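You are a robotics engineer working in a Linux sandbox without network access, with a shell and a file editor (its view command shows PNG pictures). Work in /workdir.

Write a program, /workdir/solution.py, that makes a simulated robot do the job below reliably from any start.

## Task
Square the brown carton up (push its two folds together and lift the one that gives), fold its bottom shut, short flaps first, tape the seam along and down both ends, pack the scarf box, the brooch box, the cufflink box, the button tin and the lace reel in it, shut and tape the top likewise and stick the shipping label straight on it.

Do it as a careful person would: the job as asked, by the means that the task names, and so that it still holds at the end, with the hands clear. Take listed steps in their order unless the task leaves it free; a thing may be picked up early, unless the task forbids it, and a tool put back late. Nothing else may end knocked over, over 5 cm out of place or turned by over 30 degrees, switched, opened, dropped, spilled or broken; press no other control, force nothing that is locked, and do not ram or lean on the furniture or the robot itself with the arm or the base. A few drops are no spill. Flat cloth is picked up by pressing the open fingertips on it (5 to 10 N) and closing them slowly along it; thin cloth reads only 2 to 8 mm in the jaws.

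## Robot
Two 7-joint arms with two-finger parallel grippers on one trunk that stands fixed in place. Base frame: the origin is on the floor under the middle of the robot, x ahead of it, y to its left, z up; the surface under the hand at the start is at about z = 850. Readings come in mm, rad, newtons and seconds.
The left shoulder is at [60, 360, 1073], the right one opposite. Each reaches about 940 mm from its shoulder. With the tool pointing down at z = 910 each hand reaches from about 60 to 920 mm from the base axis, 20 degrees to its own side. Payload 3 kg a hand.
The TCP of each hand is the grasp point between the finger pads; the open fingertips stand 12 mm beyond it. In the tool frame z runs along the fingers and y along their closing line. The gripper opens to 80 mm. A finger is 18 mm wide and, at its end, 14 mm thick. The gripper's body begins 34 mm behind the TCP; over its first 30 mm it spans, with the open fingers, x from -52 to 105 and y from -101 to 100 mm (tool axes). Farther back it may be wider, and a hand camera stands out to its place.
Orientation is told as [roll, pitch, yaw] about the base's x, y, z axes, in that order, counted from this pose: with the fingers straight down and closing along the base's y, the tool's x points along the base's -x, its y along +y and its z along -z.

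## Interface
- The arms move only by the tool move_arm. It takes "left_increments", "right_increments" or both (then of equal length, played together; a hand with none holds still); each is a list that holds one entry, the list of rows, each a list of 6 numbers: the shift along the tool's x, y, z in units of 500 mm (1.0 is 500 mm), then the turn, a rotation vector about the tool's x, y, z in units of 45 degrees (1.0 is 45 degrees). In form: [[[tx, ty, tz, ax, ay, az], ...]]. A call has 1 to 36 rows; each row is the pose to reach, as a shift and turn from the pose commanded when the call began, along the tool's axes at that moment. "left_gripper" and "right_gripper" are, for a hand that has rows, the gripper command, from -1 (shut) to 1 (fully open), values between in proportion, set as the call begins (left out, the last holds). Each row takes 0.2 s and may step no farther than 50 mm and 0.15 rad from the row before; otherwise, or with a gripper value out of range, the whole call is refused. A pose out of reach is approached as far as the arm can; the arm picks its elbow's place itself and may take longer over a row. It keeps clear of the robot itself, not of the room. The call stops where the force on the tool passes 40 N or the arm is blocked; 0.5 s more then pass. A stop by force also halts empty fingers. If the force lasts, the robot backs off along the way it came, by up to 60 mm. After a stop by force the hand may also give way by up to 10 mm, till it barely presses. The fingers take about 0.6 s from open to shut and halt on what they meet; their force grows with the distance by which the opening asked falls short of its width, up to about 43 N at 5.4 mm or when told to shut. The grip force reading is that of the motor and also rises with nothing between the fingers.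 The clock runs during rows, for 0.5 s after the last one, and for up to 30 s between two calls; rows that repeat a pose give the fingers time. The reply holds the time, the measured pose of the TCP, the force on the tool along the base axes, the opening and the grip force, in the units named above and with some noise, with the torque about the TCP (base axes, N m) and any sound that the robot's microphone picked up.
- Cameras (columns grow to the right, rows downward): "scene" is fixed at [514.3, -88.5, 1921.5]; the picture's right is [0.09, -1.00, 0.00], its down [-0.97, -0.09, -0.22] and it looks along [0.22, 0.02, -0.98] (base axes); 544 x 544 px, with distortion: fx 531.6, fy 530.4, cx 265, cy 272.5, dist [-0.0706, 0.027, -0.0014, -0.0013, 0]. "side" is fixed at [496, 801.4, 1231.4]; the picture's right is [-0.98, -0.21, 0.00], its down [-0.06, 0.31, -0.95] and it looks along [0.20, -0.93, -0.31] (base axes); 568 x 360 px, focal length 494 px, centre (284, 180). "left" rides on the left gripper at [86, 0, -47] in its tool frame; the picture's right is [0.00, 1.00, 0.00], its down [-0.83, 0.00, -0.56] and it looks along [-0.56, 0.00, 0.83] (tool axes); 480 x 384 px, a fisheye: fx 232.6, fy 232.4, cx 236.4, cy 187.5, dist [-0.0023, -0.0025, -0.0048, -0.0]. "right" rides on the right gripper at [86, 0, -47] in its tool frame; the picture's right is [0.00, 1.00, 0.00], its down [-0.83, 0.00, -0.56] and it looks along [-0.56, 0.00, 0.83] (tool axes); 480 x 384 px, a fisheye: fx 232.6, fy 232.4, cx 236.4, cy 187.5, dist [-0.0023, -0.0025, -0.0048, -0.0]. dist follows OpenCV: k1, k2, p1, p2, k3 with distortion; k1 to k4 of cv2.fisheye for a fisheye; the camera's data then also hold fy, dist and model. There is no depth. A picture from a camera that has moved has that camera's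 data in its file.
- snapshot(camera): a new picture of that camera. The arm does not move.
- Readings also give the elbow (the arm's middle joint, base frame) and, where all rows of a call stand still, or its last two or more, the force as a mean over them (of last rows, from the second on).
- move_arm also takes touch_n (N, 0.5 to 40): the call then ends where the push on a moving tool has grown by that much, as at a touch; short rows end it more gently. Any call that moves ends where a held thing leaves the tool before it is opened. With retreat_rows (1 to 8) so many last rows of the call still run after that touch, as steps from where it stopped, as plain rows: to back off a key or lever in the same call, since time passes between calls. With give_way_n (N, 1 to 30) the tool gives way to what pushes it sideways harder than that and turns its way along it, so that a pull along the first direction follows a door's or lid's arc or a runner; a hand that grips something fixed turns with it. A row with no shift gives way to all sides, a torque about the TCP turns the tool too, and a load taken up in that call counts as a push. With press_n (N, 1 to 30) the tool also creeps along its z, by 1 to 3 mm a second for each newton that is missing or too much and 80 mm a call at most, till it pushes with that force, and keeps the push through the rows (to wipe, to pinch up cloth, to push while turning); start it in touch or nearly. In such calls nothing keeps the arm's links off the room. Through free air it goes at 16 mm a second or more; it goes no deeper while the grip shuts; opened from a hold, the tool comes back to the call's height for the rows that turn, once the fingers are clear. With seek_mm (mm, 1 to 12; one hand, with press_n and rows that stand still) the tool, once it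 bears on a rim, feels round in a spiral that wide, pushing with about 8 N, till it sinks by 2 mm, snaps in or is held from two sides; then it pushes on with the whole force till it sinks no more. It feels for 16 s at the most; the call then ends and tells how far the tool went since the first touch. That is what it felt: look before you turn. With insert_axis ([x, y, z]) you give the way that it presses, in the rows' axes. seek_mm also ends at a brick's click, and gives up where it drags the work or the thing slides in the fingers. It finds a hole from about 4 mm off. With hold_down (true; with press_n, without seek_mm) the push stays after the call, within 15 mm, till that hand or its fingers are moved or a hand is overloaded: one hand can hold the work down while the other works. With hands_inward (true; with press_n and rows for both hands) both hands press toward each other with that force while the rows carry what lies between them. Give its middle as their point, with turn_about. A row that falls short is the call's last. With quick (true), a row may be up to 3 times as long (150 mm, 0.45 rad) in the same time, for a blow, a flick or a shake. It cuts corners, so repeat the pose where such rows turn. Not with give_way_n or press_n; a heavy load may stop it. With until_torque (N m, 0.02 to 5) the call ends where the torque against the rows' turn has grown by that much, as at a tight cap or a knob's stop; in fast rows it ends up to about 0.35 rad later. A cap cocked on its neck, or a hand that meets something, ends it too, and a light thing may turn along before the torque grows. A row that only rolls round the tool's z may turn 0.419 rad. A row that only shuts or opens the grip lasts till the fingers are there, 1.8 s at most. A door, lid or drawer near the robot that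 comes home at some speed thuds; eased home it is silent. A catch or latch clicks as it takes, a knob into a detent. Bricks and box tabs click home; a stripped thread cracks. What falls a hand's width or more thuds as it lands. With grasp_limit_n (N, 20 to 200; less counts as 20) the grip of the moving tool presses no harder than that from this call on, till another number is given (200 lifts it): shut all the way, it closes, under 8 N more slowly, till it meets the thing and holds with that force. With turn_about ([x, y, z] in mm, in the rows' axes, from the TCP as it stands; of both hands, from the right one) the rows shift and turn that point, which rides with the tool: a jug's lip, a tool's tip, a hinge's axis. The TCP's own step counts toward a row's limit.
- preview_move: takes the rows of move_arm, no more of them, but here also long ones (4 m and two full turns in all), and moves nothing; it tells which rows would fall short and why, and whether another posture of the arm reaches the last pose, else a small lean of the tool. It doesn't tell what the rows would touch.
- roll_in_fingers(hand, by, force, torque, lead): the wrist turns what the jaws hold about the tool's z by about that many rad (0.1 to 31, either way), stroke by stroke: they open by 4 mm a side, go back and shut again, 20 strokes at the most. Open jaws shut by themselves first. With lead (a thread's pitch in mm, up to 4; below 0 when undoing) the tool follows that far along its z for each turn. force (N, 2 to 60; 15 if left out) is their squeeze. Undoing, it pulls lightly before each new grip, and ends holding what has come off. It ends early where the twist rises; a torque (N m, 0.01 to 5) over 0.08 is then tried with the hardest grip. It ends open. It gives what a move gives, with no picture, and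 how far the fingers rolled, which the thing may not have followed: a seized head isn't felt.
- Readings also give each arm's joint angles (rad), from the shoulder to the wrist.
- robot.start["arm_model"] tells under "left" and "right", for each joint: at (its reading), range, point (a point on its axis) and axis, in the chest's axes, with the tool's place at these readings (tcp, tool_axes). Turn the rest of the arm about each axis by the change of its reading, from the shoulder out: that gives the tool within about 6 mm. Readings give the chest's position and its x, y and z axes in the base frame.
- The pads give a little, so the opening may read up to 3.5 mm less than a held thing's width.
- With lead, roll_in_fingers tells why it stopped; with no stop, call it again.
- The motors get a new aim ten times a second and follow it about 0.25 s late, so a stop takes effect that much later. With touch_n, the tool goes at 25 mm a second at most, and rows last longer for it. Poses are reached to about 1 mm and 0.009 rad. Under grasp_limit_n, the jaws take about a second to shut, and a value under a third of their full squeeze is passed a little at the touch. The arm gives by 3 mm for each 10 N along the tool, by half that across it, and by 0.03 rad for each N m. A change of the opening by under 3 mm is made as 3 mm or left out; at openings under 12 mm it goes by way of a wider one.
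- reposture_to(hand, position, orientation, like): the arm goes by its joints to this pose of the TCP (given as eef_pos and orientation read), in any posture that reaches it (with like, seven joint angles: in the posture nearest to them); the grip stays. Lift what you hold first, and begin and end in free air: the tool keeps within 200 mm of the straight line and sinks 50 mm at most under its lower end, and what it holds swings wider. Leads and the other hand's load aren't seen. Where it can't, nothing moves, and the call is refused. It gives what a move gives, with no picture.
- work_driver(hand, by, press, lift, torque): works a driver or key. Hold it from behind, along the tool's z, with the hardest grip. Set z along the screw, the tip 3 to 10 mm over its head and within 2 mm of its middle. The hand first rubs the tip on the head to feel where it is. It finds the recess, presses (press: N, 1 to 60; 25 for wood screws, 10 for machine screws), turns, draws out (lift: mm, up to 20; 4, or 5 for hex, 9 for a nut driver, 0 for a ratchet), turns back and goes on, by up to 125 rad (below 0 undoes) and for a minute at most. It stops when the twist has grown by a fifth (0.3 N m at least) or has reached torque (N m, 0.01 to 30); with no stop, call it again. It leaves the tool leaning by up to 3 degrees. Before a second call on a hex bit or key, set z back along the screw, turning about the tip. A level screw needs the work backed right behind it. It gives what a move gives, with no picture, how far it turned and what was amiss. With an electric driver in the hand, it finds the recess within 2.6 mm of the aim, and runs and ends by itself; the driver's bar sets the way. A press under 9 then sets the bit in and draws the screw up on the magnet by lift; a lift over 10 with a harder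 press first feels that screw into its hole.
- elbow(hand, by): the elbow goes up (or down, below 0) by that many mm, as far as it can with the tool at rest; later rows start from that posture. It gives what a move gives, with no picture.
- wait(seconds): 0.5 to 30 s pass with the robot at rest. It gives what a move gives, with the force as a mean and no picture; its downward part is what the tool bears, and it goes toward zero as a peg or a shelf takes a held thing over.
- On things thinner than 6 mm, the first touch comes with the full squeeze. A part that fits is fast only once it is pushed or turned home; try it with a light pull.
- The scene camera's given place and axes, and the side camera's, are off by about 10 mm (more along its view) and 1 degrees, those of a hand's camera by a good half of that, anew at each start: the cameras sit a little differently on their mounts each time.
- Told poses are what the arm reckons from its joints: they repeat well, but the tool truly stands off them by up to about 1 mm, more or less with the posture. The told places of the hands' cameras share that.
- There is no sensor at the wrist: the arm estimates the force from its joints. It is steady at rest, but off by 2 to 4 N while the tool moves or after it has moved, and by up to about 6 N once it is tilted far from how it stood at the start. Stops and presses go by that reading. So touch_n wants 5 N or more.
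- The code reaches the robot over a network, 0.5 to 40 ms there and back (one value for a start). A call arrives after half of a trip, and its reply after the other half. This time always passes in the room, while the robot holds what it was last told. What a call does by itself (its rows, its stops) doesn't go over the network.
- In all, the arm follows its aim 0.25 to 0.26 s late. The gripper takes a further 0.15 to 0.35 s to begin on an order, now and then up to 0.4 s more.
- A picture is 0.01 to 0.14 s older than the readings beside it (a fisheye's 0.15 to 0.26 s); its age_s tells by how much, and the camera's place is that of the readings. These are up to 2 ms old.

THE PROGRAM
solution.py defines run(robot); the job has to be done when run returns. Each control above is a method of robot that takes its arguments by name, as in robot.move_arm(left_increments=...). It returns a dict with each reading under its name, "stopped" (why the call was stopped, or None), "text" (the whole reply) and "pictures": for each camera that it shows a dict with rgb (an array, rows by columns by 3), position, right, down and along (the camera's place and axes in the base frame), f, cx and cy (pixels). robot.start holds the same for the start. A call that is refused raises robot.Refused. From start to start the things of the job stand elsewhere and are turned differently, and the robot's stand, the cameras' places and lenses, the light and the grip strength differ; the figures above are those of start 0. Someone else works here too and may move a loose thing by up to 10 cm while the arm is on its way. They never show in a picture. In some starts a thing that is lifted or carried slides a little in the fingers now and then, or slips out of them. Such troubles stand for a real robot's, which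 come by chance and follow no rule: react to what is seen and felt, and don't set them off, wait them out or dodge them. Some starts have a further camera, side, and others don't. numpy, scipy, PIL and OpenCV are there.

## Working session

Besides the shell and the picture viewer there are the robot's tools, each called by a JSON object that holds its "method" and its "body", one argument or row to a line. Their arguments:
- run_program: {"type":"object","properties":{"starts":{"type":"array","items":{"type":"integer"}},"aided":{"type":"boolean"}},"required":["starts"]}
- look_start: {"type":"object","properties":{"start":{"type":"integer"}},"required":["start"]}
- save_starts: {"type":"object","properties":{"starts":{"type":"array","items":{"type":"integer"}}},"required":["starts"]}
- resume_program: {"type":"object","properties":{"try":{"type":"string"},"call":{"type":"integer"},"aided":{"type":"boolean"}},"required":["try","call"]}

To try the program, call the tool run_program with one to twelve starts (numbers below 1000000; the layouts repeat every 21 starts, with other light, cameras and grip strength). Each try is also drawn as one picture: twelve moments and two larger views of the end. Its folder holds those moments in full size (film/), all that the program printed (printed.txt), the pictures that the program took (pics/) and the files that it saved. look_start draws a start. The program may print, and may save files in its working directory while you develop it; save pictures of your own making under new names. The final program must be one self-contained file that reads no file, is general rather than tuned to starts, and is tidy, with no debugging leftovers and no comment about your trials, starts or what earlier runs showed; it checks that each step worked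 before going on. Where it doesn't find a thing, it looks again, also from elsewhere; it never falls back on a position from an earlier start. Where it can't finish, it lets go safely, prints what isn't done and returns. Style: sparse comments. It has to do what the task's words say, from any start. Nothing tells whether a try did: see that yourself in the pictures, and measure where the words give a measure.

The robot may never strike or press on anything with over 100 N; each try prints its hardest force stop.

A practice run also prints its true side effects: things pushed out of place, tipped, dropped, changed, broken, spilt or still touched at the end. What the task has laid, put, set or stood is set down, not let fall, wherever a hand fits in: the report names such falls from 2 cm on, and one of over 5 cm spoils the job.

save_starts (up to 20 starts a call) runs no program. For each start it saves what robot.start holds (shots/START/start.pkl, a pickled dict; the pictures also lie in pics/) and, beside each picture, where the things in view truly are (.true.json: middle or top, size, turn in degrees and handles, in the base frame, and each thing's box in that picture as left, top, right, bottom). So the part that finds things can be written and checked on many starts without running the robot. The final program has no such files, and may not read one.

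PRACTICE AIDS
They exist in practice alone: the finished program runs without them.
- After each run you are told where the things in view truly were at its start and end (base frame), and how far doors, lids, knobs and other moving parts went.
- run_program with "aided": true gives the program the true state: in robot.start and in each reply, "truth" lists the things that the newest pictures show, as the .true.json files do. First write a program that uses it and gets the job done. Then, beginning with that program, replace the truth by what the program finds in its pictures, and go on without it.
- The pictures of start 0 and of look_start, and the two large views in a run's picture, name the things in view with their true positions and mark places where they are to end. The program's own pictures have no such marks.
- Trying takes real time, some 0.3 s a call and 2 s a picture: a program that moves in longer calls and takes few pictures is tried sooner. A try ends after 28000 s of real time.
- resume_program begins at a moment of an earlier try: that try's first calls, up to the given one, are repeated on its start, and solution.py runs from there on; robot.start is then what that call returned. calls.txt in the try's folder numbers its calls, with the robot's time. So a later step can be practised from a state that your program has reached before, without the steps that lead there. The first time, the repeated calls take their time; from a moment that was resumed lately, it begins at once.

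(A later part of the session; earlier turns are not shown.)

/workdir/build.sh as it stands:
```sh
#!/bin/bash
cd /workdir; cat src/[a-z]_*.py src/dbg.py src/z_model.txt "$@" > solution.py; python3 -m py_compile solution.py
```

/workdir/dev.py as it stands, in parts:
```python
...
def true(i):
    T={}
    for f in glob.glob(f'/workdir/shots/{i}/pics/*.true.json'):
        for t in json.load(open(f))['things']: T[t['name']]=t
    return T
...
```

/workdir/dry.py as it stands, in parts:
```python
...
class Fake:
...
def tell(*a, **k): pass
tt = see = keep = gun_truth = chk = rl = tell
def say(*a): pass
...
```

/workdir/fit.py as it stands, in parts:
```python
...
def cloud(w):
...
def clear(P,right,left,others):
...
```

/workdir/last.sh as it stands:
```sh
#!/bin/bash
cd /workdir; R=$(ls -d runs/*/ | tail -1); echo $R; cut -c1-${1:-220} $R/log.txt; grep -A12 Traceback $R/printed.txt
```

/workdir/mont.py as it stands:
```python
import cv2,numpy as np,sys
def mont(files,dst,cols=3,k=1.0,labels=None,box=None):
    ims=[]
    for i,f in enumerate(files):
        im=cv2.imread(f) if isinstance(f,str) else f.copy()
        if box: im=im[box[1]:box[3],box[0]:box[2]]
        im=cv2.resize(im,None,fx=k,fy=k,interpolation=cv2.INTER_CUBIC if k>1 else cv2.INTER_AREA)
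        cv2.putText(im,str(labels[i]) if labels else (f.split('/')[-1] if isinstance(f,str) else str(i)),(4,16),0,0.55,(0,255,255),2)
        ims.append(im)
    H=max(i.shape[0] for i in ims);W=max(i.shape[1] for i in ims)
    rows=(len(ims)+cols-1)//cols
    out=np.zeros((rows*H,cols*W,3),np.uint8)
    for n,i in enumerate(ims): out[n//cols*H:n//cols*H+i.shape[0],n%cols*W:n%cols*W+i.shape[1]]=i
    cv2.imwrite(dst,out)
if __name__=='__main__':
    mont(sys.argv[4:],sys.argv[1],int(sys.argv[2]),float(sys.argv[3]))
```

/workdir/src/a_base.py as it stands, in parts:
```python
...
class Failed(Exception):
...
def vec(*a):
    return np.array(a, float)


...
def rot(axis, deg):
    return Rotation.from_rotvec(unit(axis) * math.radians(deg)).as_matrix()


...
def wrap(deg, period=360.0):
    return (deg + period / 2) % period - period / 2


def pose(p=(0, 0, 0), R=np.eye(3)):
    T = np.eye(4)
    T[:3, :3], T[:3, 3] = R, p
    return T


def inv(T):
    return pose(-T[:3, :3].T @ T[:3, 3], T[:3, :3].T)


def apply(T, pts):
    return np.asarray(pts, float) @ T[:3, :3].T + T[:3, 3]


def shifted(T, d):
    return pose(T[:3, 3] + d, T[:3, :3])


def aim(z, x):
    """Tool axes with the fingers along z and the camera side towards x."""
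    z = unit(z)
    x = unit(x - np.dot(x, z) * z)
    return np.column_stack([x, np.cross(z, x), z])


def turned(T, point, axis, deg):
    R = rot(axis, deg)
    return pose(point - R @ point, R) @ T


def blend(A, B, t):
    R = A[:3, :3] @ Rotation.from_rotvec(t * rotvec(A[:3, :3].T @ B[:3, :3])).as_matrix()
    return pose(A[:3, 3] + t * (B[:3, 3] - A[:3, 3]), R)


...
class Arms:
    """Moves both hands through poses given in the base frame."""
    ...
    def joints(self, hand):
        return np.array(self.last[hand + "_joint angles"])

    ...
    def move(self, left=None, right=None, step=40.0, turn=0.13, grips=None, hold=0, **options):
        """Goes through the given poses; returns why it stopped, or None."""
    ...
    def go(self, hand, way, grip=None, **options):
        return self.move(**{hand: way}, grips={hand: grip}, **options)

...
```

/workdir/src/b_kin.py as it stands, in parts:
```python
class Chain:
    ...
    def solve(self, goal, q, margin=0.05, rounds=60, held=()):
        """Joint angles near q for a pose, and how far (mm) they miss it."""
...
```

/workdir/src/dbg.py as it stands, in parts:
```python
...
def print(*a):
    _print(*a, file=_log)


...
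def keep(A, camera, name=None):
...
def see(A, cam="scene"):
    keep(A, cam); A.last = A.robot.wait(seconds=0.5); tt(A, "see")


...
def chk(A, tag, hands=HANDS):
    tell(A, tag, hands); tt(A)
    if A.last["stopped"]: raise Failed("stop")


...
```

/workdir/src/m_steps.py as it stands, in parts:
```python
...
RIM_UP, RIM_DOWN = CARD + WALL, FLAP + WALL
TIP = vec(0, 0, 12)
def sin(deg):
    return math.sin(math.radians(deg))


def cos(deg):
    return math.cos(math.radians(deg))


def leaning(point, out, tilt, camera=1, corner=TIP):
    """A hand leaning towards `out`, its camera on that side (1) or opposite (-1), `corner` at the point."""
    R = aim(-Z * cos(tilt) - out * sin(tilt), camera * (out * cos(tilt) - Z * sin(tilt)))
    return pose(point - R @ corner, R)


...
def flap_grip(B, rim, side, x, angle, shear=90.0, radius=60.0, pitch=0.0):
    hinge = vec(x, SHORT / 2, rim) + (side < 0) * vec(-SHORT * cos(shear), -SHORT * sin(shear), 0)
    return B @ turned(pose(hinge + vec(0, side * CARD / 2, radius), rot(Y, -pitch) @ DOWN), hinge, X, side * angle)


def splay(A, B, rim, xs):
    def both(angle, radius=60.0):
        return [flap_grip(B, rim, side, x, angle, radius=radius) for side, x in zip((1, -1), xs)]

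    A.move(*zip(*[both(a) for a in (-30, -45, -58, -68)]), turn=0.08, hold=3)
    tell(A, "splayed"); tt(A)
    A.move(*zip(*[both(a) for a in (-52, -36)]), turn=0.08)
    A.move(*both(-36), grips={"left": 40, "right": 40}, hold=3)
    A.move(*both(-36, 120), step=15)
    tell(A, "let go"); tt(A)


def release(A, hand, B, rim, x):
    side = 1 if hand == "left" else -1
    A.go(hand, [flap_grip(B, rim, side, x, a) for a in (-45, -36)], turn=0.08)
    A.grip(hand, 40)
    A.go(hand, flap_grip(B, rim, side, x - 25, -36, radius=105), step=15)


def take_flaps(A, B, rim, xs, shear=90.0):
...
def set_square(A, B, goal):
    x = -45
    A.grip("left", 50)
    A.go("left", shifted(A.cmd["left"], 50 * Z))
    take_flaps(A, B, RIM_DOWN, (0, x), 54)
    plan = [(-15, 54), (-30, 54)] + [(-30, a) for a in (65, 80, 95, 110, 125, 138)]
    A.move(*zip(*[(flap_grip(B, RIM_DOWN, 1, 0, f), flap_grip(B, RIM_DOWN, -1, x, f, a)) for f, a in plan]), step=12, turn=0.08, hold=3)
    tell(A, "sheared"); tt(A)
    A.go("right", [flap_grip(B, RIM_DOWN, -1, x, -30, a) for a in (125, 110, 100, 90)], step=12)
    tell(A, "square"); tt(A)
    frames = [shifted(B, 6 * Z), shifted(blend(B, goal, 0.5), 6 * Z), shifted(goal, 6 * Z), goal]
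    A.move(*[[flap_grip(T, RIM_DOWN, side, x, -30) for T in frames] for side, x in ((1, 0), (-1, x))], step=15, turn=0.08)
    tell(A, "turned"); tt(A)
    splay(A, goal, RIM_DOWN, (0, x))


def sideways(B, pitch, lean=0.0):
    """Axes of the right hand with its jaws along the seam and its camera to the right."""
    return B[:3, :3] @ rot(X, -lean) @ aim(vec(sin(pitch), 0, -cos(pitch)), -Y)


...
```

```bash
cd /workdir && cat > src/o_pack.py <<'E'


# The hand only fits into the carton's middle, so the things are stacked there:
# size, place across the carton, height of what it rests on, lean of the hand, grip off the middle, gap at release.
THINGS = {
    "scarf box": ((110, 50, 28), -14, 3.5, 28, 14, 9),
    "brooch box": ((50, 45, 26), -43, 31.5, 25, 0, 3),
    "cufflink box": ((55, 40, 30), 14, 31.5, 9, 10, 6),
    "button tin": ((52, 52, 30), -43, 57.5, 20, 0, 3),
    "lace reel": ((52, 52, 30), 14, 61.5, 4, 0, 3),
}


def heading(T):
    return math.degrees(math.atan2(T[1, 0], T[0, 0]))


def swing(start, goal, count=4):
    """Poses from start to goal whose camera does not pass the end of the wrist's range."""
    yaw = (heading(goal) - 50) % 360 - (heading(start) - 50) % 360
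    unwound = pose(goal[:3, 3], rot(Z, -yaw) @ goal[:3, :3])
    way = [(blend(start, unwound, t), t) for t in np.linspace(0, 1, count + 1)[1:]]
    return [pose(T[:3, 3], rot(Z, yaw * t) @ T[:3, :3]) for T, t in way]


def holding(name):
    """The hand in the frame of a thing, which lies at the middle of its top, x along its length."""
    size, _, _, lean, off, _ = THINGS[name]
    return leaning(vec(off, 0, -16 - 3 * (size[0] == size[1])), -X, lean, -1)


def reach_for(A, name, T):
    """Of the ways to grip a thing, one that the arm reaches well."""
    size = THINGS[name][0]
    turns = range(0, 360, 90 if size[0] == size[1] else 180)
    for roll in (0, 6, 12, 20, 28):
        options = []
        for turn in turns:
            grip = T @ pose(R=rot(Z, turn)) @ holding(name)
            along = T[:3, :3] @ rot(Z, turn) @ X
            grip = turned(grip, grip[:3, 3], along, -roll * np.sign(along[1]))
            q, miss = A.chain["left"].solve(shifted(grip, 40 * Z), (0, 0.6, 0, 1.6, 0, 1.2, math.radians(190 - (heading(grip) - 50) % 360 - 50)), 0.12)
            if miss < 1:
                options.append((abs(wrap(heading(grip) + 80)) - 100 * min(q[3], 1), len(options), grip))
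        if options:
            return min(options)[2]
    raise Failed(f"the {name} is out of reach")


def pack(A, B, name, T):
    size, y, base, _, _, drop = THINGS[name]
    high = B[2, 3] + 225
    grip = reach_for(A, name, T)
    here = A.cmd["left"]
    over = pose(vec(min(grip[0, 3], 760), grip[1, 3], high), grip[:3, :3])
    A.go("left", [*swing(here, over), shifted(grip, 45 * Z)], grip=size[1] + 22)
    A.go("left", grip, step=15, hold=1); chk(A, name, ["left"])
    A.grip("left", 0, grasp_limit_n=20); tell(A, "grip", ["left"]); say(A)
    place = B @ pose(vec(0, y, base + size[2] + drop), rot(Z, -90)) @ holding(name)
    above = shifted(place, (high - place[2, 3]) * Z)
    A.go("left", [shifted(grip, 45 * Z), over, *swing(over, above)])
    A.go("left", shifted(place, 25 * Z), step=20); chk(A, "in")
    A.go("left", place, step=6, hold=1); chk(A, "down"); say(A)
    A.grip("left", size[1] + 14)
    A.go("left", [shifted(place, 30 * Z), above], step=20); chk(A, "out", ["left"])
E
python3 - <<'E'
s=open('/workdir/src/m_steps.py').read()
a=s.index('def splay'); b=s.index('def release')
s=s[:a]+'''def splay(A, B, goal, rim, xs):
    """Carries the carton by its long flaps to the goal and bends them outwards."""
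    def both(T, angle):
        return [flap_grip(T, rim, side, x, angle) for side, x in zip((1, -1), xs)]

    frames = [shifted(B, 6 * Z), shifted(blend(B, goal, 0.5), 6 * Z), shifted(goal, 6 * Z), goal]
    A.move(*zip(*[both(T, -30) for T in [B] + frames]), step=15, turn=0.08)
    A.move(*zip(*[both(goal, a) for a in (-45, -58, -70)]), turn=0.08, hold=3)
    tell(A, "splayed"); tt(A)


'''+s[b:]
a=s.index('    frames = [shifted(B, 6 * Z), shifted(blend(B, goal, 0.5), 6 * Z), shifted(goal, 6 * Z), goal]\n    A.move(*[[flap'); b=s.index('def sideways')
s=s[:a]+'''    splay(A, B, goal, RIM_DOWN, (0, x))
    release(A, "right", goal, RIM_DOWN, x)


'''+s[b:]
open('/workdir/src/m_steps.py','w').write(s)
E
cat > t3.py <<'E'
exec(open('dev.py').read()); exec(open('dry.py').read())
for i in (2,3,8,11,14,16,19):
    print(i); T=true(i)
    B=pose(vec(700,-40,850),rot(Z,-20))
    A=Arms(Fake([[0.1,0.6,0,1.5,1.3,1.4,1.1],[-0.1,0.5,0.1,1.7,1.3,1.4,1.1]])); Fake.near=0
    take_flaps(A,pose(vec(700,-40,850)),RIM_UP,(0,-45)); splay(A,pose(vec(700,-40,850)),B,RIM_UP,(0,-45)); release(A,"left",B,RIM_UP,0)
    Fake.near=15*(i==2)
    for n in THINGS:
        t=T[n]; pack(A,B,n,pose(vec(*t["centre"][:2],t["foot_top_z"][1]),rot(Z,t["yaw"])))
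E
python3 t3.py
```

```text
2
  ~~ hands 14 cam/bar pack:65:A.go("left", [shifted(place, 30 * Z), above], step=20); chk(
  ~~ hands 9 cam/bar pack:62:A.go("left", shifted(place, 25 * Z), step=20); chk(A, "in")
  ~~ hands 9 cam/bar pack:65:A.go("left", [shifted(place, 30 * Z), above], step=20); chk(
3
  !! left miss 2 q4 0.49 j2 0.61 [776. 145. 926.] [-0.   1.1  0.5  0.8 -0.   1.5  1.1] pack:56:A.go("left", [*swing(here, over), shifted(grip, 45 * Z)], gr
  !! left miss 2 q4 0.49 j7 0.35 [ 692.  -61. 1075.] [0.1 0.7 0.6 1.1 0.1 1.2 1.7] pack:61:A.go("left", [shifted(grip, 45 * Z), over, *swing(over, abov
  !! left miss 0 q4 1.20 j7 0.02 [686. 302. 925.] [ 0.9  0.5 -0.9  2.   1.   0.7  1.8] pack:56:A.go("left", [*swing(here, over), shifted(grip, 45 * Z)], gr
  !! left miss 0 q4 1.02 j7 0.02 [ 687.  -77. 1075.] [ 0.9  0.8 -0.6  1.   0.8  1.5  1.5] pack:61:A.go("left", [shifted(grip, 45 * Z), over, *swing(over, abov
  !! left miss 0 q4 1.20 j7 0.02 [624. 228. 926.] [ 1.4  0.9 -1.4  2.1  1.1  1.1  2. ] pack:56:A.go("left", [*swing(here, over), shifted(grip, 45 * Z)], gr
  !! left miss 0 q4 0.97 j7 0.02 [ 705.  -26. 1075.] [ 1.   1.  -1.1  1.   0.9  1.6  1.5] pack:61:A.go("left", [shifted(grip, 45 * Z), over, *swing(over, abov
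8
  !! left miss 0 q4 0.55 j2 0.48 [885. 252. 926.] [-0.1  1.2  0.3  0.6  0.2  1.3  1.5] pack:56:A.go("left", [*swing(here, over), shifted(grip, 45 * Z)], gr
  !! left miss 0 q4 0.56 j2 0.43 [885. 252. 881.] [-0.1  1.3  0.3  0.6  0.2  1.2  1.5] pack:57:A.go("left", grip, step=15, hold=1); chk(A, name, ["left"])
  !! left miss 0 q4 0.56 j2 0.43 [885. 252. 881.] [-0.1  1.3  0.3  0.6  0.2  1.2  1.5] pack:58:A.grip("left", 0, grasp_limit_n=20); tell(A, "grip", ["left"
  !! left miss 0 q4 0.55 j7 0.36 [ 692.  -61. 1075.] [0.1 0.7 0.5 1.1 0.1 1.2 1.7] pack:61:A.go("left", [shifted(grip, 45 * Z), over, *swing(over, abov
11
  !! left miss 143 q4 1.43 j7 0.02 [716. 191. 926.] [ 1.4  0.8 -1.2  1.9  1.5  0.6  2.1] pack:56:A.go("left", [*swing(here, over), shifted(grip, 45 * Z)], gr
  !! left miss 65 q4 1.92 j7 0.02 [716. 191. 881.] [ 1.2  0.8 -1.   1.9  1.5  0.5  2.1] pack:57:A.go("left", grip, step=15, hold=1); chk(A, name, ["left"])
  !! left miss 63 q4 1.92 j7 0.02 [716. 191. 881.] [ 1.2  0.8 -1.   1.9  1.5  0.5  2.1] pack:58:A.grip("left", 0, grasp_limit_n=20); tell(A, "grip", ["left"
  !! left miss 155 q4 1.07 j7 0.02 [ 692.  -61. 1075.] [ 1.1  1.  -1.2  1.1  1.4  1.7  1.4] pack:61:A.go("left", [shifted(grip, 45 * Z), over, *swing(over, abov
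  !! left miss 145 q4 1.18 j7 0.02 [773. 262. 924.] [ 1.2  1.  -1.2  1.8  1.5  0.9  2.1] pack:56:A.go("left", [*swing(here, over), shifted(grip, 45 * Z)], gr
  !! left miss 62 q4 1.74 j7 0.02 [773. 262. 879.] [ 1.1  1.  -1.1  1.7  1.5  0.7  2.1] pack:57:A.go("left", grip, step=15, hold=1); chk(A, name, ["left"])
  !! left miss 58 q4 1.74 j7 0.02 [773. 262. 879.] [ 1.1  1.  -1.1  1.7  1.5  0.7  2.1] pack:58:A.grip("left", 0, grasp_limit_n=20); tell(A, "grip", ["left"
  !! left miss 139 q4 1.03 j7 0.02 [ 687.  -76. 1075.] [ 1.1  1.1 -1.4  1.   1.6  1.8  1.4] pack:61:A.go("left", [shifted(grip, 45 * Z), over, *swing(over, abov
  !! left miss 111 q4 1.16 j7 0.02 [695. 286. 929.] [ 1.4  1.6 -1.7  1.9  1.7  1.6  2.1] pack:56:A.go("left", [*swing(here, over), shifted(grip, 45 * Z)], gr
  !! left miss 96 q4 1.91 j7 0.02 [695. 286. 884.] [ 1.3  1.6 -1.6  1.9  1.8  1.5  2.1] pack:57:A.go("left", grip, step=15, hold=1); chk(A, name, ["left"])
  !! left miss 82 q4 1.92 j7 0.02 [695. 286. 884.] [ 1.3  1.6 -1.6  1.9  1.8  1.5  2.1] pack:58:A.grip("left", 0, grasp_limit_n=20); tell(A, "grip", ["left"
  !! left miss 111 q4 0.96 j7 0.02 [ 702.  -34. 1075.] [ 1.1  1.4 -1.8  1.   1.7  1.9  1.4] pack:61:A.go("left", [shifted(grip, 45 * Z), over, *swing(over, abov
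14
  !! left miss 286 q4 1.27 j5 0.02 [750. 169. 926.] [ 0.5  0.8 -0.2  1.3  2.8 -0.6  0.9] pack:56:A.go("left", [*swing(here, over), shifted(grip, 45 * Z)], gr
  !! left miss 45 q4 1.21 j5 0.02 [750. 169. 881.] [ 0.5  0.9 -0.2  1.2  2.8 -0.6  0.9] pack:57:A.go("left", grip, step=15, hold=1); chk(A, name, ["left"])
  !! left miss 39 q4 1.21 j5 0.02 [750. 169. 881.] [ 0.5  0.9 -0.2  1.2  2.8 -0.6  0.9] pack:58:A.grip("left", 0, grasp_limit_n=20); tell(A, "grip", ["left"
  !! left miss 282 q4 1.24 j5 0.02 [ 692.  -61. 1075.] [ 0.1  0.7  0.7  1.4  2.8 -0.6 -1.3] pack:61:A.go("left", [shifted(grip, 45 * Z), over, *swing(over, abov
  !! left miss 278 q4 1.22 j5 0.02 [692. -61. 910.] [ 0.1  0.9  0.6  1.2  2.8 -0.6 -1.5] pack:62:A.go("left", shifted(place, 25 * Z), step=20); chk(A, "in")
  !! left miss 148 q4 1.19 j5 0.02 [692. -61. 885.] [ 0.1  1.   0.5  1.2  2.8 -0.6 -1.5] pack:63:A.go("left", place, step=6, hold=1); chk(A, "down"); say(A)
  !! left miss 144 q4 1.19 j5 0.02 [692. -61. 885.] [ 0.1  1.   0.5  1.2  2.8 -0.6 -1.5] pack:64:A.grip("left", size[1] + 14)
  !! left miss 191 q4 1.21 j5 0.02 [ 692.  -61. 1075.] [ 0.   0.7  0.7  1.3  2.8 -0.6 -1.4] pack:65:A.go("left", [shifted(place, 30 * Z), above], step=20); chk(
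  !! left miss 179 q4 1.30 j5 0.02 [761. 260. 924.] [ 0.3  0.8 -0.1  1.3  2.8 -0.6  0.7] pack:56:A.go("left", [*swing(here, over), shifted(grip, 45 * Z)], gr
  !! left miss 45 q4 1.24 j5 0.02 [761. 260. 879.] [ 0.3  0.9 -0.1  1.2  2.8 -0.6  0.7] pack:57:A.go("left", grip, step=15, hold=1); chk(A, name, ["left"])
  !! left miss 38 q4 1.24 j5 0.02 [761. 260. 879.] [ 0.3  0.9 -0.1  1.2  2.8 -0.6  0.7] pack:58:A.grip("left", 0, grasp_limit_n=20); tell(A, "grip", ["left"
  !! left miss 225 q4 1.27 j5 0.02 [ 687.  -76. 1075.] [ 0.   0.7  0.8  1.4  2.8 -0.6 -1.1] pack:61:A.go("left", [shifted(grip, 45 * Z), over, *swing(over, abov
  !! left miss 220 q4 1.27 j5 0.02 [687. -76. 930.] [ 0.1  0.9  0.7  1.3  2.8 -0.6 -1.2] pack:62:A.go("left", shifted(place, 25 * Z), step=20); chk(A, "in")
  !! left miss 190 q4 1.25 j5 0.02 [687. -76. 905.] [ 0.1  1.   0.7  1.2  2.8 -0.6 -1.2] pack:63:A.go("left", place, step=6, hold=1); chk(A, "down"); say(A)
  !! left miss 187 q4 1.25 j5 0.02 [687. -76. 905.] [ 0.1  1.   0.7  1.2  2.8 -0.6 -1.2] pack:64:A.grip("left", size[1] + 14)
  !! left miss 225 q4 1.26 j5 0.02 [ 687.  -76. 1075.] [ 0.   0.7  0.8  1.4  2.8 -0.6 -1.1] pack:65:A.go("left", [shifted(place, 30 * Z), above], step=20); chk(
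  !! left miss 297 q4 1.46 j5 0.02 [666. 234. 929.] [-0.1  0.6  0.4  1.7  2.8 -0.6 -2.4] pack:56:A.go("left", [*swing(here, over), shifted(grip, 45 * Z)], gr
  !! left miss 149 q4 1.68 j5 0.02 [666. 234. 884.] [-0.1  0.7  0.4  1.7  2.8 -0.6 -2.4] pack:57:A.go("left", grip, step=15, hold=1); chk(A, name, ["left"])
  !! left miss 140 q4 1.68 j5 0.02 [666. 234. 884.] [-0.1  0.7  0.4  1.7  2.8 -0.6 -2.4] pack:58:A.grip("left", 0, grasp_limit_n=20); tell(A, "grip", ["left"
  !! left miss 233 q4 1.40 j5 0.02 [ 702.  -34. 1075.] [ 0.1  0.6  0.6  1.4  2.8 -0.6 -1.2] pack:61:A.go("left", [shifted(grip, 45 * Z), over, *swing(over, abov
  !! left miss 204 q4 1.31 j5 0.02 [702. -34. 938.] [ 0.2  0.8  0.5  1.3  2.8 -0.6 -1.2] pack:62:A.go("left", shifted(place, 25 * Z), step=20); chk(A, "in")
  !! left miss 167 q4 1.28 j5 0.02 [702. -34. 913.] [ 0.2  0.9  0.4  1.3  2.8 -0.6 -1.2] pack:63:A.go("left", place, step=6, hold=1); chk(A, "down"); say(A)
  !! left miss 162 q4 1.28 j5 0.02 [702. -34. 913.] [ 0.2  0.9  0.4  1.3  2.8 -0.6 -1.2] pack:64:A.grip("left", size[1] + 14)
  !! left miss 211 q4 1.30 j5 0.02 [ 702.  -34. 1075.] [ 0.1  0.6  0.6  1.4  2.8 -0.6 -1.2] pack:65:A.go("left", [shifted(place, 30 * Z), above], step=20); chk(
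  !! left miss 282 q4 1.44 j5 0.02 [748. 342. 925.] [-0.   0.7  0.2  1.6  2.8 -0.6 -2.6] pack:56:A.go("left", [*swing(here, over), shifted(grip, 45 * Z)], gr
  !! left miss 230 q4 1.54 j5 0.02 [748. 342. 880.] [-0.2  0.8  0.4  1.5  2.8 -0.6 -2.6] pack:57:A.go("left", grip, step=15, hold=1); chk(A, name, ["left"])
  !! left miss 218 q4 1.54 j5 0.02 [748. 342. 880.] [-0.2  0.8  0.4  1.5  2.8 -0.6 -2.6] pack:58:A.grip("left", 0, grasp_limit_n=20); tell(A, "grip", ["left"
  !! left miss 320 q4 1.33 j5 0.02 [ 687.  -77. 1075.] [ 0.2  0.6  0.5  1.3  2.8 -0.6 -1.4] pack:61:A.go("left", [shifted(grip, 45 * Z), over, *swing(over, abov
  !! left miss 192 q4 1.26 j5 0.02 [687. -77. 958.] [ 0.3  0.8  0.4  1.3  2.8 -0.6 -1.4] pack:62:A.go("left", shifted(place, 25 * Z), step=20); chk(A, "in")
  !! left miss 163 q4 1.24 j5 0.02 [687. -77. 933.] [ 0.3  0.9  0.4  1.2  2.8 -0.6 -1.4] pack:63:A.go("left", place, step=6, hold=1); chk(A, "down"); say(A)
  !! left miss 159 q4 1.24 j5 0.02 [687. -77. 933.] [ 0.3  0.9  0.4  1.2  2.8 -0.6 -1.4] pack:64:A.grip("left", size[1] + 14)
  !! left miss 199 q4 1.25 j5 0.02 [ 687.  -77. 1075.] [ 0.2  0.6  0.5  1.3  2.8 -0.6 -1.4] pack:65:A.go("left", [shifted(place, 30 * Z), above], step=20); chk(
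  !! left miss 285 q4 1.40 j5 0.02 [653. 316. 926.] [-0.2  0.6  0.3  1.8  2.8 -0.6 -2.6] pack:56:A.go("left", [*swing(here, over), shifted(grip, 45 * Z)], gr
  !! left miss 120 q4 1.72 j5 0.02 [653. 316. 881.] [-0.1  0.7  0.3  1.7  2.8 -0.6 -2.6] pack:57:A.go("left", grip, step=15, hold=1); chk(A, name, ["left"])
  !! left miss 110 q4 1.72 j5 0.02 [653. 316. 881.] [-0.1  0.7  0.3  1.7  2.8 -0.6 -2.6] pack:58:A.grip("left", 0, grasp_limit_n=20); tell(A, "grip", ["left"
  !! left miss 239 q4 1.43 j5 0.02 [ 705.  -26. 1075.] [ 0.5  0.6  0.2  1.4  2.8 -0.6 -1.1] pack:61:A.go("left", [shifted(grip, 45 * Z), over, *swing(over, abov
  !! left miss 233 q4 1.37 j5 0.02 [705. -26. 962.] [ 0.5  0.7  0.2  1.4  2.8 -0.6 -1.1] pack:62:A.go("left", shifted(place, 25 * Z), step=20); chk(A, "in")
  !! left miss 204 q4 1.34 j5 0.02 [705. -26. 937.] [ 0.5  0.8  0.2  1.3  2.8 -0.6 -1.2] pack:63:A.go("left", place, step=6, hold=1); chk(A, "down"); say(A)
  !! left miss 199 q4 1.34 j5 0.02 [705. -26. 937.] [ 0.5  0.8  0.2  1.3  2.8 -0.6 -1.2] pack:64:A.grip("left", size[1] + 14)
  !! left miss 239 q4 1.36 j5 0.02 [ 705.  -26. 1075.] [ 0.5  0.6  0.2  1.4  2.8 -0.6 -1.1] pack:65:A.go("left", [shifted(place, 30 * Z), above], step=20); chk(
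16
19
```

```bash
cd /workdir && python3 - <<'E'
s=open('/workdir/src/o_pack.py').read()
s=s.replace('''    yaw = (heading(goal) - 50) % 360 - (heading(start) - 50) % 360
''','''    yaw = wound(goal) - wound(start)
''').replace('''def swing(''','''def wound(T):
    """How far the left wrist is turned from the middle of its range."""
    return wrap(heading(T) - 120)


def swing(''').replace('''math.radians(190 - (heading(grip) - 50) % 360 - 50)), 0.12)''','''math.radians(wound(grip) - 50)), 0.25, held=[0])''').replace('''abs(wrap(heading(grip) + 80)) - 100 * min(q[3], 1)''','''abs(wound(grip) - 100) - 600 * min(q[3], 1.1)''').replace("vec(min(grip[0, 3], 760)","vec(min(grip[0, 3], 720)")
open('/workdir/src/o_pack.py','w').write(s)
E
sed -i 's/for i in (2,3,8,11,14,16,19)/for i in (2,3,5,8,11,14,16,19,20)/' t3.py; python3 t3.py | cut -c1-130 | head -30
```

```text
2
  ~~ hands 14 cam/bar pack:70:A.go("left", [shifted(place, 30 * Z), above], step=20); chk(
  !! left miss 21 q4 0.49 j2 0.71 [ 693.  -21. 1075.] [0.4 1.  0.3 0.5 0.  1.9 0.9] pack:66:A.go("left", [shifted(grip, 45 * Z), o
  !! left miss 6 q4 0.49 j7 0.32 [ 687.  -77. 1075.] [0.3 0.7 0.3 1.1 0.1 1.3 1.8] pack:66:A.go("left", [shifted(grip, 45 * Z), ov
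  ~~ hands 9 cam/bar pack:67:A.go("left", shifted(place, 25 * Z), step=20); chk(A, "in")
  ~~ hands 9 cam/bar pack:70:A.go("left", [shifted(place, 30 * Z), above], step=20); chk(
  !! left miss 0 q4 0.58 j7 0.44 [ 720.  305. 1075.] [-0.6  0.4  0.8  1.7 -0.3  1.1 -3. ] pack:61:A.go("left", [*swing(here, over)
3
  !! left miss 11 q4 0.49 j2 0.67 [788. 157. 926.] [ 0.5  0.7 -0.2  1.5 -0.5  0.8 -1.6] pack:61:A.go("left", [*swing(here, over), 
  !! left miss 45 q4 0.49 j7 0.35 [ 692.  -61. 1075.] [0.1 0.7 0.5 1.1 0.1 1.2 1.7] pack:66:A.go("left", [shifted(grip, 45 * Z), o
5
  !! left miss 4 q4 0.49 j7 0.43 [ 692.  -61. 1075.] [0.3 0.7 0.3 1.1 0.3 1.3 1.6] pack:66:A.go("left", [shifted(grip, 45 * Z), ov
8
11
  !! left miss 3 q4 0.49 j7 0.43 [ 692.  -61. 1075.] [0.3 0.7 0.3 1.1 0.3 1.3 1.6] pack:66:A.go("left", [shifted(grip, 45 * Z), ov
  !! left miss 36 q4 0.49 j7 0.24 [ 720.  262. 1075.] [ 0.2  0.2 -0.1  2.   0.2  0.6 -3.4] pack:61:A.go("left", [*swing(here, over
  !! left miss 31 q4 0.49 j7 0.12 [ 693.  -10. 1075.] [0.3 1.  0.4 0.5 0.  1.9 0.9] pack:66:A.go("left", [shifted(grip, 45 * Z), o
  !! left miss 13 q4 0.49 j7 0.33 [ 687.  -76. 1075.] [0.2 0.7 0.4 1.1 0.1 1.3 1.7] pack:66:A.go("left", [shifted(grip, 45 * Z), o
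14
  !! left miss 13 q4 0.49 j2 0.67 [750. 169. 926.] [ 0.4  0.5 -0.2  1.8 -0.4  0.4 -2.2] pack:61:A.go("left", [*swing(here, over), 
  !! left miss 47 q4 0.49 j7 0.57 [ 694.  -47. 1075.] [0.2 0.9 0.6 0.9 0.1 1.5 1.5] pack:66:A.go("left", [shifted(grip, 45 * Z), o
  !! left miss 33 q4 0.49 j7 0.47 [761. 260. 924.] [ 0.4  0.5 -0.2  1.9 -0.2  0.4 -2.5] pack:61:A.go("left", [*swing(here, over), 
  !! left miss 27 q4 0.49 j7 0.56 [ 689.  -55. 1075.] [0.2 0.8 0.5 0.9 0.1 1.5 1.5] pack:66:A.go("left", [shifted(grip, 45 * Z), o
16
19
20
```

```bash
cd /workdir && python3 - <<'E'
s=open('/workdir/src/o_pack.py').read()
a=s.index('def pack(')
s=s[:a]+'''def pack(A, B, name, T):
    size, y, base, _, _, drop = THINGS[name]
    home = vec(630, 220, B[2, 3] + 225)
    grip = reach_for(A, name, T)
    back, out = pose(home, A.cmd["left"][:3, :3]), pose(home, grip[:3, :3])
    A.go("left", [back, *swing(back, out), shifted(grip, 45 * Z)], grip=size[1] + 22)
    A.go("left", grip, step=15, hold=1); chk(A, name, ["left"])
    A.grip("left", 0, grasp_limit_n=20); tell(A, "grip", ["left"]); say(A)
    place = B @ pose(vec(0, y, base + size[2] + drop), rot(Z, -90)) @ holding(name)
    above = shifted(place, (home[2] - place[2, 3]) * Z)
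    A.go("left", [shifted(grip, 60 * Z), out, *swing(out, pose(home, place[:3, :3])), above])
    A.go("left", shifted(place, 25 * Z), step=20); chk(A, "in")
    A.go("left", place, step=6, hold=1); chk(A, "down"); say(A)
    A.grip("left", size[1] + 14)
    A.go("left", [shifted(place, 30 * Z), above], step=20); chk(A, "out", ["left"])
'''
open('/workdir/src/o_pack.py','w').write(s)
E
sed -i 's/(0,-45)/(0,-60)/g' t3.py; python3 t3.py | cut -c1-130 | head -20
cat > exp/e25.py <<'E'


def main(A):
    B0 = pose(vec(700, -39.7, 850), rot(Z, -1.5))
    B = pose(vec(700, -40, 850), rot(Z, -20))
    take_flaps(A, B0, RIM_UP, (0, -60)); splay(A, B0, B, RIM_UP, (0, -60)); release(A, "left", B, RIM_UP, 0)
    A.go("left", shifted(A.cmd["left"], 60 * Z))
    for n, c in zip(THINGS, ((686,278),(765,220),(776,315),(847,210),(859,305))):
        pack(A, B, n, pose(vec(*c, 858 + THINGS[n][0][2]), rot(Z, 83)))
        keep(A, "left")
    A.go("left", shifted(A.cmd["left"], vec(-100, 200, 0)))
    see(A)
    for t in A.truth:
        if t["name"] in THINGS: print(t["name"], apply(inv(B), t["centre"]), t["yaw"], t["tilt"])
E
./build.sh exp/e25.py
```

```text
2
3
5
8
  !! left miss 0 q4 1.21 j7 0.06 [705. -26. 937.] [ 0.   1.   0.8  1.2 -0.6  1.2  2. ] pack:67:A.go("left", place, step=6, hold=1)
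  !! left miss 0 q4 1.23 j7 0.06 [705. -26. 937.] [ 0.   1.   0.8  1.2 -0.6  1.2  2. ] pack:68:A.grip("left", size[1] + 14)
  !! left miss 0 q4 0.99 j7 0.06 [ 705.  -26. 1075.] [ 0.1  0.9  0.9  1.  -0.6  1.5  2. ] pack:69:A.go("left", [shifted(place, 30 
11
14
16
19
20
```

{"method": "resume_program", "body": {
  "try": "051_start2",
  "call": 167,
  "aided": true
}}

```text
start 2: the program ran to its end; ended at 378 s after 20 calls; force stops 1, the hardest at 40 N; side effects: pc carton back is still touched; pc carton front top is still touched; pc scarf is still touched; picture: runs/053_start2/film.png
truly, at the start (base frame, mm): brown carton middle [715.0, -15.0, 852.0], turned -95.0 degrees; scarf box middle [686.0, 278.0, 872.0], turned 83.0 degrees; brown carton inside top [671.0, -11.0, 928.0], turned -95.0 degrees; brooch box middle [765.0, 220.0, 871.0], turned 83.0 degrees; cufflink box middle [776.0, 315.0, 873.0], turned 83.0 degrees; button tin middle [847.0, 210.0, 873.0], turned 83.0 degrees; lace reel middle [859.0, 305.0, 873.0], turned 83.0 degrees; shipping label middle [984.0, -318.0, 925.0], turned -89.0 degrees; brown carton back bottom flap middle [615.0, -157.0, 861.0], turned to 0.0 degrees (shut 90.0, open 0.0); brown carton right bottom flap middle [616.0, -192.0, 854.0], turned to -0.0 degrees (shut 90.0, open 0.0); brown carton back wall middle [703.0, -164.0, 861.0], turned to 178.0 degrees (shut 90.0, open 0.0); brown carton right wall middle [701.0, -199.0, 854.0], turned to 2.0 degrees (shut 90.0, open 0.0); brown carton front bottom flap middle [627.0, -8.0, 852.0], turned to 0.0 degrees (shut 90.0, open 0.0); brown carton left bottom flap middle [633.0, 27.0, 858.0], turned to 0.0 degrees (shut 90.0, open 0.0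); brown carton back top flap middle [792.0, -171.0, 861.0], turned to 0.0 degrees (shut 90.0, open 0.0); brown carton left wall middle [718.0, 20.0, 858.0], turned to 2.0 degrees (shut 90.0, open 0.0)
truly, at the end (base frame, mm): brown carton middle [706.0, -113.0, 868.0], turned 149.0 degrees; scarf box middle [700.0, -42.0, 1029.0], turned 69.0 degrees; brown carton inside top [741.0, -55.0, 926.0], turned 149.0 degrees; brooch box middle [765.0, 220.0, 871.0], turned 83.0 degrees; cufflink box middle [776.0, 315.0, 873.0], turned 83.0 degrees; button tin middle [847.0, 210.0, 873.0], turned 83.0 degrees; lace reel middle [859.0, 305.0, 873.0], turned 83.0 degrees; shipping label middle [984.0, -318.0, 925.0], turned -89.0 degrees; brown carton back wall middle [734.0, -70.0, 1013.0], turned to 89.3 degrees (shut 90.0, open 0.0); brown carton right top flap middle [583.0, -103.0, 969.0], turned to -0.0 degrees (shut 90.0, open 0.0); brown carton back top flap middle [695.0, -134.0, 1057.0], turned to -25.3 degrees (shut 90.0, open 0.0); brown carton front top flap middle [674.0, -168.0, 920.0], turned to 46.4 degrees (shut 90.0, open 0.0); brown carton back bottom flap middle [752.0, -40.0, 961.0], turned to 90.2 degrees (shut 90.0, open 0.0); brown carton right bottom flap middle [679.0, -16.0, 925.0], turned to 89.8 degrees (shut 90.0, open 0.0); brown carton right wall middle [624.0, -34.0, 941.0], turned to 90.7 degrees (shut 90.0, open 0.0); brown carton front bottom flap middle [737.0, -61.0, 888.0], turned to 90.2 degrees (shut 90.0, open 0.0)
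truly, parts that move: brown carton back bottom flap turns from 90 (shut) to 0 (open) degrees: 0 at the start, 0 to 90.2 on the way, 90.2 at the end; brown carton right bottom flap turns from 90 (shut) to 0 (open) degrees: -0 at the start, -0 to 89.9 on the way, 89.8 at the end; brown carton back wall turns from 90 (shut) to 0 (open) degrees: 178 at the start, 89.3 to 178 on the way, 89.3 at the end; brown carton right wall turns from 90 (shut) to 0 (open) degrees: 2 at the start, 2 to 90.7 on the way, 90.7 at the end; brown carton front bottom flap turns from 90 (shut) to 0 (open) degrees: 0 at the start, 0 to 90.2 on the way, 90.2 at the end; brown carton left bottom flap turns from 90 (shut) to 0 (open) degrees: 0 at the start, 0 to 89.9 on the way, 89.8 at the end; brown carton back top flap turns from 90 (shut) to 0 (open) degrees: 0 at the start, -69.3 to 0.7 on the way, -25.3 at the end; brown carton left wall turns from 90 (shut) to 0 (open) degrees: 2 at the start, 2 to 88.5 on the way, 88.5 at the end
```

```bash
cd /workdir && ./last.sh 200 | grep -v "^      .wall=88.*v\[ *0 *0 100"; python3 mont.py v/a.png 3 1 $(ls -d runs/* | tail -1)/p0[1-6]*.png
```

```text
runs/053_start2/
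[both] t=350.0 | l [ 701   38 1014] e1.2/0.00 F[-0.1 -1.3  0.7] w3.4 | r [ 638 -115 1014] e0.5/0.00 F[-1.6  0.9 -0.4] w3.4
[ 0.1  0.6  0.4  1.4 -0.3  1.2  0.6] [ 0.1  0.3  0.3  1.8 -0.1  1.   0.5]
[splayed] t=356.6 | l [745  87 974] e3.0/0.01 F[ 2.2 -0.7  4.8] w3.4 | r [ 598 -145  975] e2.3/0.01 F[-4.   2.4  2.1] w3.4
[scarf box] t=369.5 | l [684 270 880] e1.5/0.00 F[ 1.2 -1.4  1. ] w72.4
       wall=88 b[- R90 F90 B90] t[L0 R0 F-47 -] at [704.7 -24.6 932.9] yaw 160.3 v[-12 -36  93]
[grip] t=371.8 | l [684 270 880] e0.8/0.00 F[ 1.4 -1.2  0.2] w49.0
[-0.5  0.6  0.6  1.9  0.3  0.8  1.3] [-0.3  0.2  0.5  2.3  1.7  0.9 -0.9]
[in] t=377.2 STOP=row 5 (left hand): the force on the tool passed its limit a | l [ 696  -53 1033] e0.0/0.00 F[2.1 2.3 1.8] w49.2 | r [ 597 -152  969] e9.6/0.05 F[-4.1  2.6 -3.1] w0.0
       wall=91 b[L90 R90 F90 B90] t[- R-0 F46 B-25] at [720.1 -91.4 940.8] yaw 149.3 v[-48 -81  33]
FAILED ['main:804', 'pack:658'] stop
[fail] t=377.2 STOP=row 5 (left hand): the force on the tool passed its limit a | l [ 696  -53 1033] e0.0/0.00 F[2.1 2.3 1.8] w49.2 | r [ 597 -152  969] e9.6/0.05 F[-4.1  2.6 -3.1] w0.0
[0.  0.8 0.7 1.2 0.  1.2 1.7] [-0.3  0.2  0.5  2.3  1.7  0.9 -0.9]
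      see wall=91 b[- R90 F90 B90] t[- R-0 F46 B-25] at [719.8 -91.4 940.8] yaw 149.2 v[-48 -81  33]
```

```bash
cd /workdir; cat > t5.py <<'E'
exec(open('fit.py').read())
for fall in (3,12):
    print("fall",fall)
    for name,w,hgt,base,y,offs,deep in (("scarf",50,28,3.5,-14,(8,16),15),("brooch",45,26,31.5,-43,(0,-8),16),("cuff",40,30,31.5,14,(10,15),16),("tin",52,30,57.5,-43,(0,),19),("reel",52,30,61.5,14,(0,),19)):
        C=cloud(w+14); s=f"  {name:7s}: "
        for o in offs:
          for tau in (0,5,10,15,20,25,28,31,35):
            Rg=aim(vec(0,-sin(tau),-cos(tau)),-Y)
            T=pose(vec(0,y,base+hgt/2+fall))@pose(vec(0,-o,hgt/2-deep)-Rg@TIP,Rg)
            P=apply(T,C); P=P[(np.abs(P[:,0])<85)&(P[:,2]>base+hgt)]
            s+=f"{min(20,clear(P,50,40,[])[0]):3.0f}"
          s+=" |"
        print(s)
E
python3 t5.py
python3 - <<'E'
s=open('/workdir/src/m_steps.py').read()
a=s.index('def splay'); b=s.index('def release')
s=s[:a]+'''def by_flaps(A, rim, xs, plan, **options):
    """Moves both hands on their long flaps through (carton frame, left angle, right angle)."""
    A.move(*zip(*[(flap_grip(T, rim, 1, xs[0], a), flap_grip(T, rim, -1, xs[1], b)) for T, a, b in plan]), step=20, turn=0.1, **options)


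def splay_top(A, B, goal):
    xs = 0, -70
    take_flaps(A, B, RIM_UP, xs)
    up = shifted(goal, 100 * Z)
    by_flaps(A, RIM_UP, xs, [(B, -15, -15), (shifted(B, 20 * Z), -30, -30), (up, -50, -55), (up, -70, -80), (up, -85, -105)], hold=2)
    chk(A, "splayed"); say(A)
    by_flaps(A, RIM_UP, xs, [(up, -65, -80), (up, -42, -50), (shifted(goal, 10 * Z), -42, -50), (goal, -42, -50)], hold=1)
    chk(A, "down")
    A.grip("left", 40)
    A.go("left", [flap_grip(goal, RIM_UP, 1, 0, -42, radius=105), shifted(flap_grip(goal, RIM_UP, 1, 0, -30, radius=130), 20 * Z)], step=20)
    chk(A, "let go")


'''+s[b:]
s=s.replace('''    splay(A, B, goal, RIM_DOWN, (0, x))
''','''    frames = [shifted(B, 6 * Z), shifted(blend(B, goal, 0.5), 6 * Z), shifted(goal, 6 * Z), goal]
    by_flaps(A, RIM_DOWN, (0, x), [(T, -30, -30) for T in frames] + [(goal, a, a) for a in (-45, -58, -68)], hold=3)
    by_flaps(A, RIM_DOWN, (0, x), [(goal, a, a) for a in (-50, -33)])
''').replace('''    A.go(hand, [flap_grip(B, rim, side, x, a) for a in (-45, -36)], turn=0.08)
    A.grip(hand, 40)''','''    A.grip(hand, 40)''')
open('/workdir/src/m_steps.py','w').write(s)
E
cat > t3.py <<'E'
exec(open('dev.py').read()); exec(open('dry.py').read())
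for i,c in ((2,(700,-40)),(0,(650,-60))):
    print(i); T=true(i)
    B=pose(vec(*c,850),rot(Z,-20))
    A=Arms(Fake([[0.1,0.6,0,1.5,1.3,1.4,1.1],[-0.1,0.5,0.1,1.7,1.3,1.4,1.1]])); Fake.near=20
    say=lambda A:print(A.joints("left").round(1),A.joints("right").round(1))
    splay_top(A,pose(vec(*c,850)),B)
    say=tell
    for n in THINGS:
        t=T[n]; pack(A,B,n,pose(vec(*t["centre"][:2],t["foot_top_z"][1]),rot(Z,t["yaw"])))
E
python3 t3.py | cut -c1-130 | head -20
```

```text
fall 3
  scarf  : -57-52-45-38-15 -5  2 -4-13 |-65-60-53-46-21-10 -4  2 -6 |
  brooch : -78-30-25-18-10  1  7 13 18 |-70-29-23-15 -5  6 12 17 12 |
  cuff   : -19 -9  2  2 -3-11-16-22-26 |-23-12 -1  7  1 -6-11-17-22 |
  tin    : -16-10 -4  3 11 20 20 20 20 |
  reel   :   8 16 10  4 -3 -9-13-15-20 |
fall 12
  scarf  : -57-52-45-19 -9  2  6  0 -7 |-65-60-53-24-14 -3  3  7 -1 |
  brooch : -28-24-18-11 -3  8 14 20 20 |-28-22-16 -8  2 13 19 17 13 |
  cuff   : -13 -2  9  5 -1 -7-13-15-26 |-16 -5  6  9  4 -2 -8-11-21 |
  tin    : -10 -4  3  9 18 20 20 20 20 |
  reel   :  15 20 16  9  3 -3 -6-11-16 |
2
  ~~ hands 15 bar/wrist take_flaps:131:A.move(*[shifted(T, 45 * Z) for T in grips], grips={"left": 
  ~~ hands 15 bar/wrist take_flaps:132:A.move(*grips, step=15, hold=1)
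  ~~ hands 15 bar/wrist take_flaps:133:A.move(*grips, grips={"left": 0, "right": 0}, hold=3)
[ 0.1  0.6  0.5  1.4 -0.3  1.2  0.6] [ 0.1  0.3  0.4  1.9 -0.1  1.   0.5]
[-0.4  1.2  1.   1.1  0.6  1.4 -0.3] [-0.3  0.3  0.4  2.4  2.   1.5 -1.1]
  ~~ hands 17 cam/black pack:66:A.go("left", shifted(place, 25 * Z), step=20); chk(A, "in")
  ~~ hands 17 cam/black pack:67:A.go("left", place, step=6, hold=1); chk(A, "down"); say(A)
  ~~ hands 20 cam/black pack:69:A.go("left", [shifted(place, 30 * Z), above], step=20); chk(
0
  ~~ hands 15 bar/wrist take_flaps:131:A.move(*[shifted(T, 45 * Z) for T in grips], grips={"left": 
  ~~ hands 15 bar/wrist take_flaps:132:A.move(*grips, step=15, hold=1)
  ~~ hands 15 bar/wrist take_flaps:133:A.move(*grips, grips={"left": 0, "right": 0}, hold=3)
[ 0.1  0.5  0.5  1.6 -0.3  1.1  0.7] [ 0.1  0.1  0.4  2.1 -0.1  1.   0.4]
[-0.5  1.   1.   1.5  0.7  1.3 -0.4] [-0.1  0.2  0.1  2.5  2.   1.6 -1.2]
  ~~ hands 17 cam/black pack:66:A.go("left", shifted(place, 25 * Z), step=20); chk(A, "in")
  ~~ hands 17 cam/black pack:67:A.go("left", place, step=6, hold=1); chk(A, "down"); say(A)
  ~~ hands 20 cam/black pack:69:A.go("left", [shifted(place, 30 * Z), above], step=20); chk(
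  !! left miss 0 q4 1.30 j7 0.03 [655. -46. 962.] [ 0.1  0.8  0.7  1.4 -0.5  1.1  2. ] pack:66:A.go("left", shifted(place, 25 * Z)
  !! left miss 0 q4 1.43 j7 0.02 [655. -46. 937.] [ 0.1  0.8  0.7  1.4 -0.5  1.1  2.1] pack:67:A.go("left", place, step=6, hold=1)
```

```bash
cd /workdir && python3 - <<'E'
s=open('/workdir/src/o_pack.py').read()
s=s.replace("-14, 3.5, 28, 14, 9","-14, 3.5, 29.5, 12, 12").replace("-43, 31.5, 25, 0, 3","-43, 31.5, 31, -4, 4").replace("14, 31.5, 9, 10, 6","14, 31.5, 13, 12, 9").replace("-43, 57.5, 20, 0, 3","-43, 57.5, 26, 0, 3").replace("14, 61.5, 4, 0, 3","14, 61.5, 5, 0, 3")
open('/workdir/src/o_pack.py','w').write(s)
s=open('/workdir/exp/e25.py').read()
s=s.replace('''take_flaps(A, B0, RIM_UP, (0, -60)); splay(A, B0, B, RIM_UP, (0, -60)); release(A, "left", B, RIM_UP, 0)
    A.go("left", shifted(A.cmd["left"], 60 * Z))''','splay_top(A, B0, B)')
open('/workdir/exp/e25.py','w').write(s)
E
./build.sh exp/e25.py
```

```text
(no output)
```

{"method": "resume_program", "body": {
  "try": "051_start2",
  "call": 167,
  "aided": true
}}

```text
start 2: the program ran to its end; ended at 497 s after 63 calls; force stops 0; side effects: pc carton front top is still touched; picture: runs/054_start2/film.png
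truly, at the start (base frame, mm): brown carton middle [715.0, -15.0, 852.0], turned -95.0 degrees; scarf box middle [686.0, 278.0, 872.0], turned 83.0 degrees; brown carton inside top [671.0, -11.0, 928.0], turned -95.0 degrees; brooch box middle [765.0, 220.0, 871.0], turned 83.0 degrees; cufflink box middle [776.0, 315.0, 873.0], turned 83.0 degrees; button tin middle [847.0, 210.0, 873.0], turned 83.0 degrees; lace reel middle [859.0, 305.0, 873.0], turned 83.0 degrees; shipping label middle [984.0, -318.0, 925.0], turned -89.0 degrees; brown carton back bottom flap middle [615.0, -157.0, 861.0], turned to 0.0 degrees (shut 90.0, open 0.0); brown carton right bottom flap middle [616.0, -192.0, 854.0], turned to -0.0 degrees (shut 90.0, open 0.0); brown carton back wall middle [703.0, -164.0, 861.0], turned to 178.0 degrees (shut 90.0, open 0.0); brown carton right wall middle [701.0, -199.0, 854.0], turned to 2.0 degrees (shut 90.0, open 0.0); brown carton front bottom flap middle [627.0, -8.0, 852.0], turned to 0.0 degrees (shut 90.0, open 0.0); brown carton left bottom flap middle [633.0, 27.0, 858.0], turned to 0.0 degrees (shut 90.0, open 0.0); brown carton back top flap middle [792.0, -171.0, 861.0], turned to 0.0 degrees (shut 90.0, open 0.0); brown carton left wall middle [718.0, 20.0, 858.0], turned to 2.0 degrees (shut 90.0, open 0.0)
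truly, at the end (base frame, mm): brown carton middle [676.0, -110.0, 902.0], turned 160.0 degrees; scarf box middle [694.0, -54.0, 868.0], turned 70.0 degrees; brooch box middle [685.0, -81.0, 895.0], turned 70.0 degrees; cufflink box middle [704.0, -27.0, 897.0], turned 70.0 degrees; button tin middle [684.0, -81.0, 923.0], turned -20.0 degrees; lace reel middle [701.0, -26.0, 927.0], turned -21.0 degrees; shipping label middle [984.0, -318.0, 925.0], turned -89.0 degrees; brown carton front top flap middle [666.0, -138.0, 977.0], turned to -50.3 degrees (shut 90.0, open 0.0); brown carton right top flap middle [596.0, 1.0, 987.0], turned to -0.1 degrees (shut 90.0, open 0.0); brown carton right wall middle [596.0, 1.0, 903.0], turned to 88.4 degrees (shut 90.0, open 0.0); brown carton front bottom flap middle [690.0, -75.0, 852.0], turned to 89.9 degrees (shut 90.0, open 0.0); brown carton right bottom flap middle [632.0, -11.0, 856.0], turned to 89.7 degrees (shut 90.0, open 0.0); brown carton back top flap middle [734.0, 56.0, 984.0], turned to -36.9 degrees (shut 90.0, open 0.0); brown carton left top flap middle [806.0, -77.0, 987.0], turned to 0.0 degrees (shut 90.0, open 0.0); brown carton back bottom flap middle [713.0, -1.0, 852.0], turned to 89.9 degrees (shut 90.0, open 0.0); brown carton back wall middle [726.0, 35.0, 903.0], turned to 91.6 degrees (shut 90.0, open 0.0)
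truly, parts that move: brown carton back bottom flap turns from 90 (shut) to 0 (open) degrees: 0 at the start, 0 to 90.2 on the way, 89.9 at the end; brown carton right bottom flap turns from 90 (shut) to 0 (open) degrees: -0 at the start, -0 to 89.9 on the way, 89.7 at the end; brown carton back wall turns from 90 (shut) to 0 (open) degrees: 178 at the start, 91.5 to 178 on the way, 91.6 at the end; brown carton right wall turns from 90 (shut) to 0 (open) degrees: 2 at the start, 2 to 88.5 on the way, 88.4 at the end; brown carton front bottom flap turns from 90 (shut) to 0 (open) degrees: 0 at the start, 0 to 90.2 on the way, 89.9 at the end; brown carton left bottom flap turns from 90 (shut) to 0 (open) degrees: 0 at the start, 0 to 89.9 on the way, 89.7 at the end; brown carton back top flap turns from 90 (shut) to 0 (open) degrees: 0 at the start, -74.7 to 0.7 on the way, -36.9 at the end; brown carton left wall turns from 90 (shut) to 0 (open) degrees: 2 at the start, 2 to 88.5 on the way, 88.4 at the end
```

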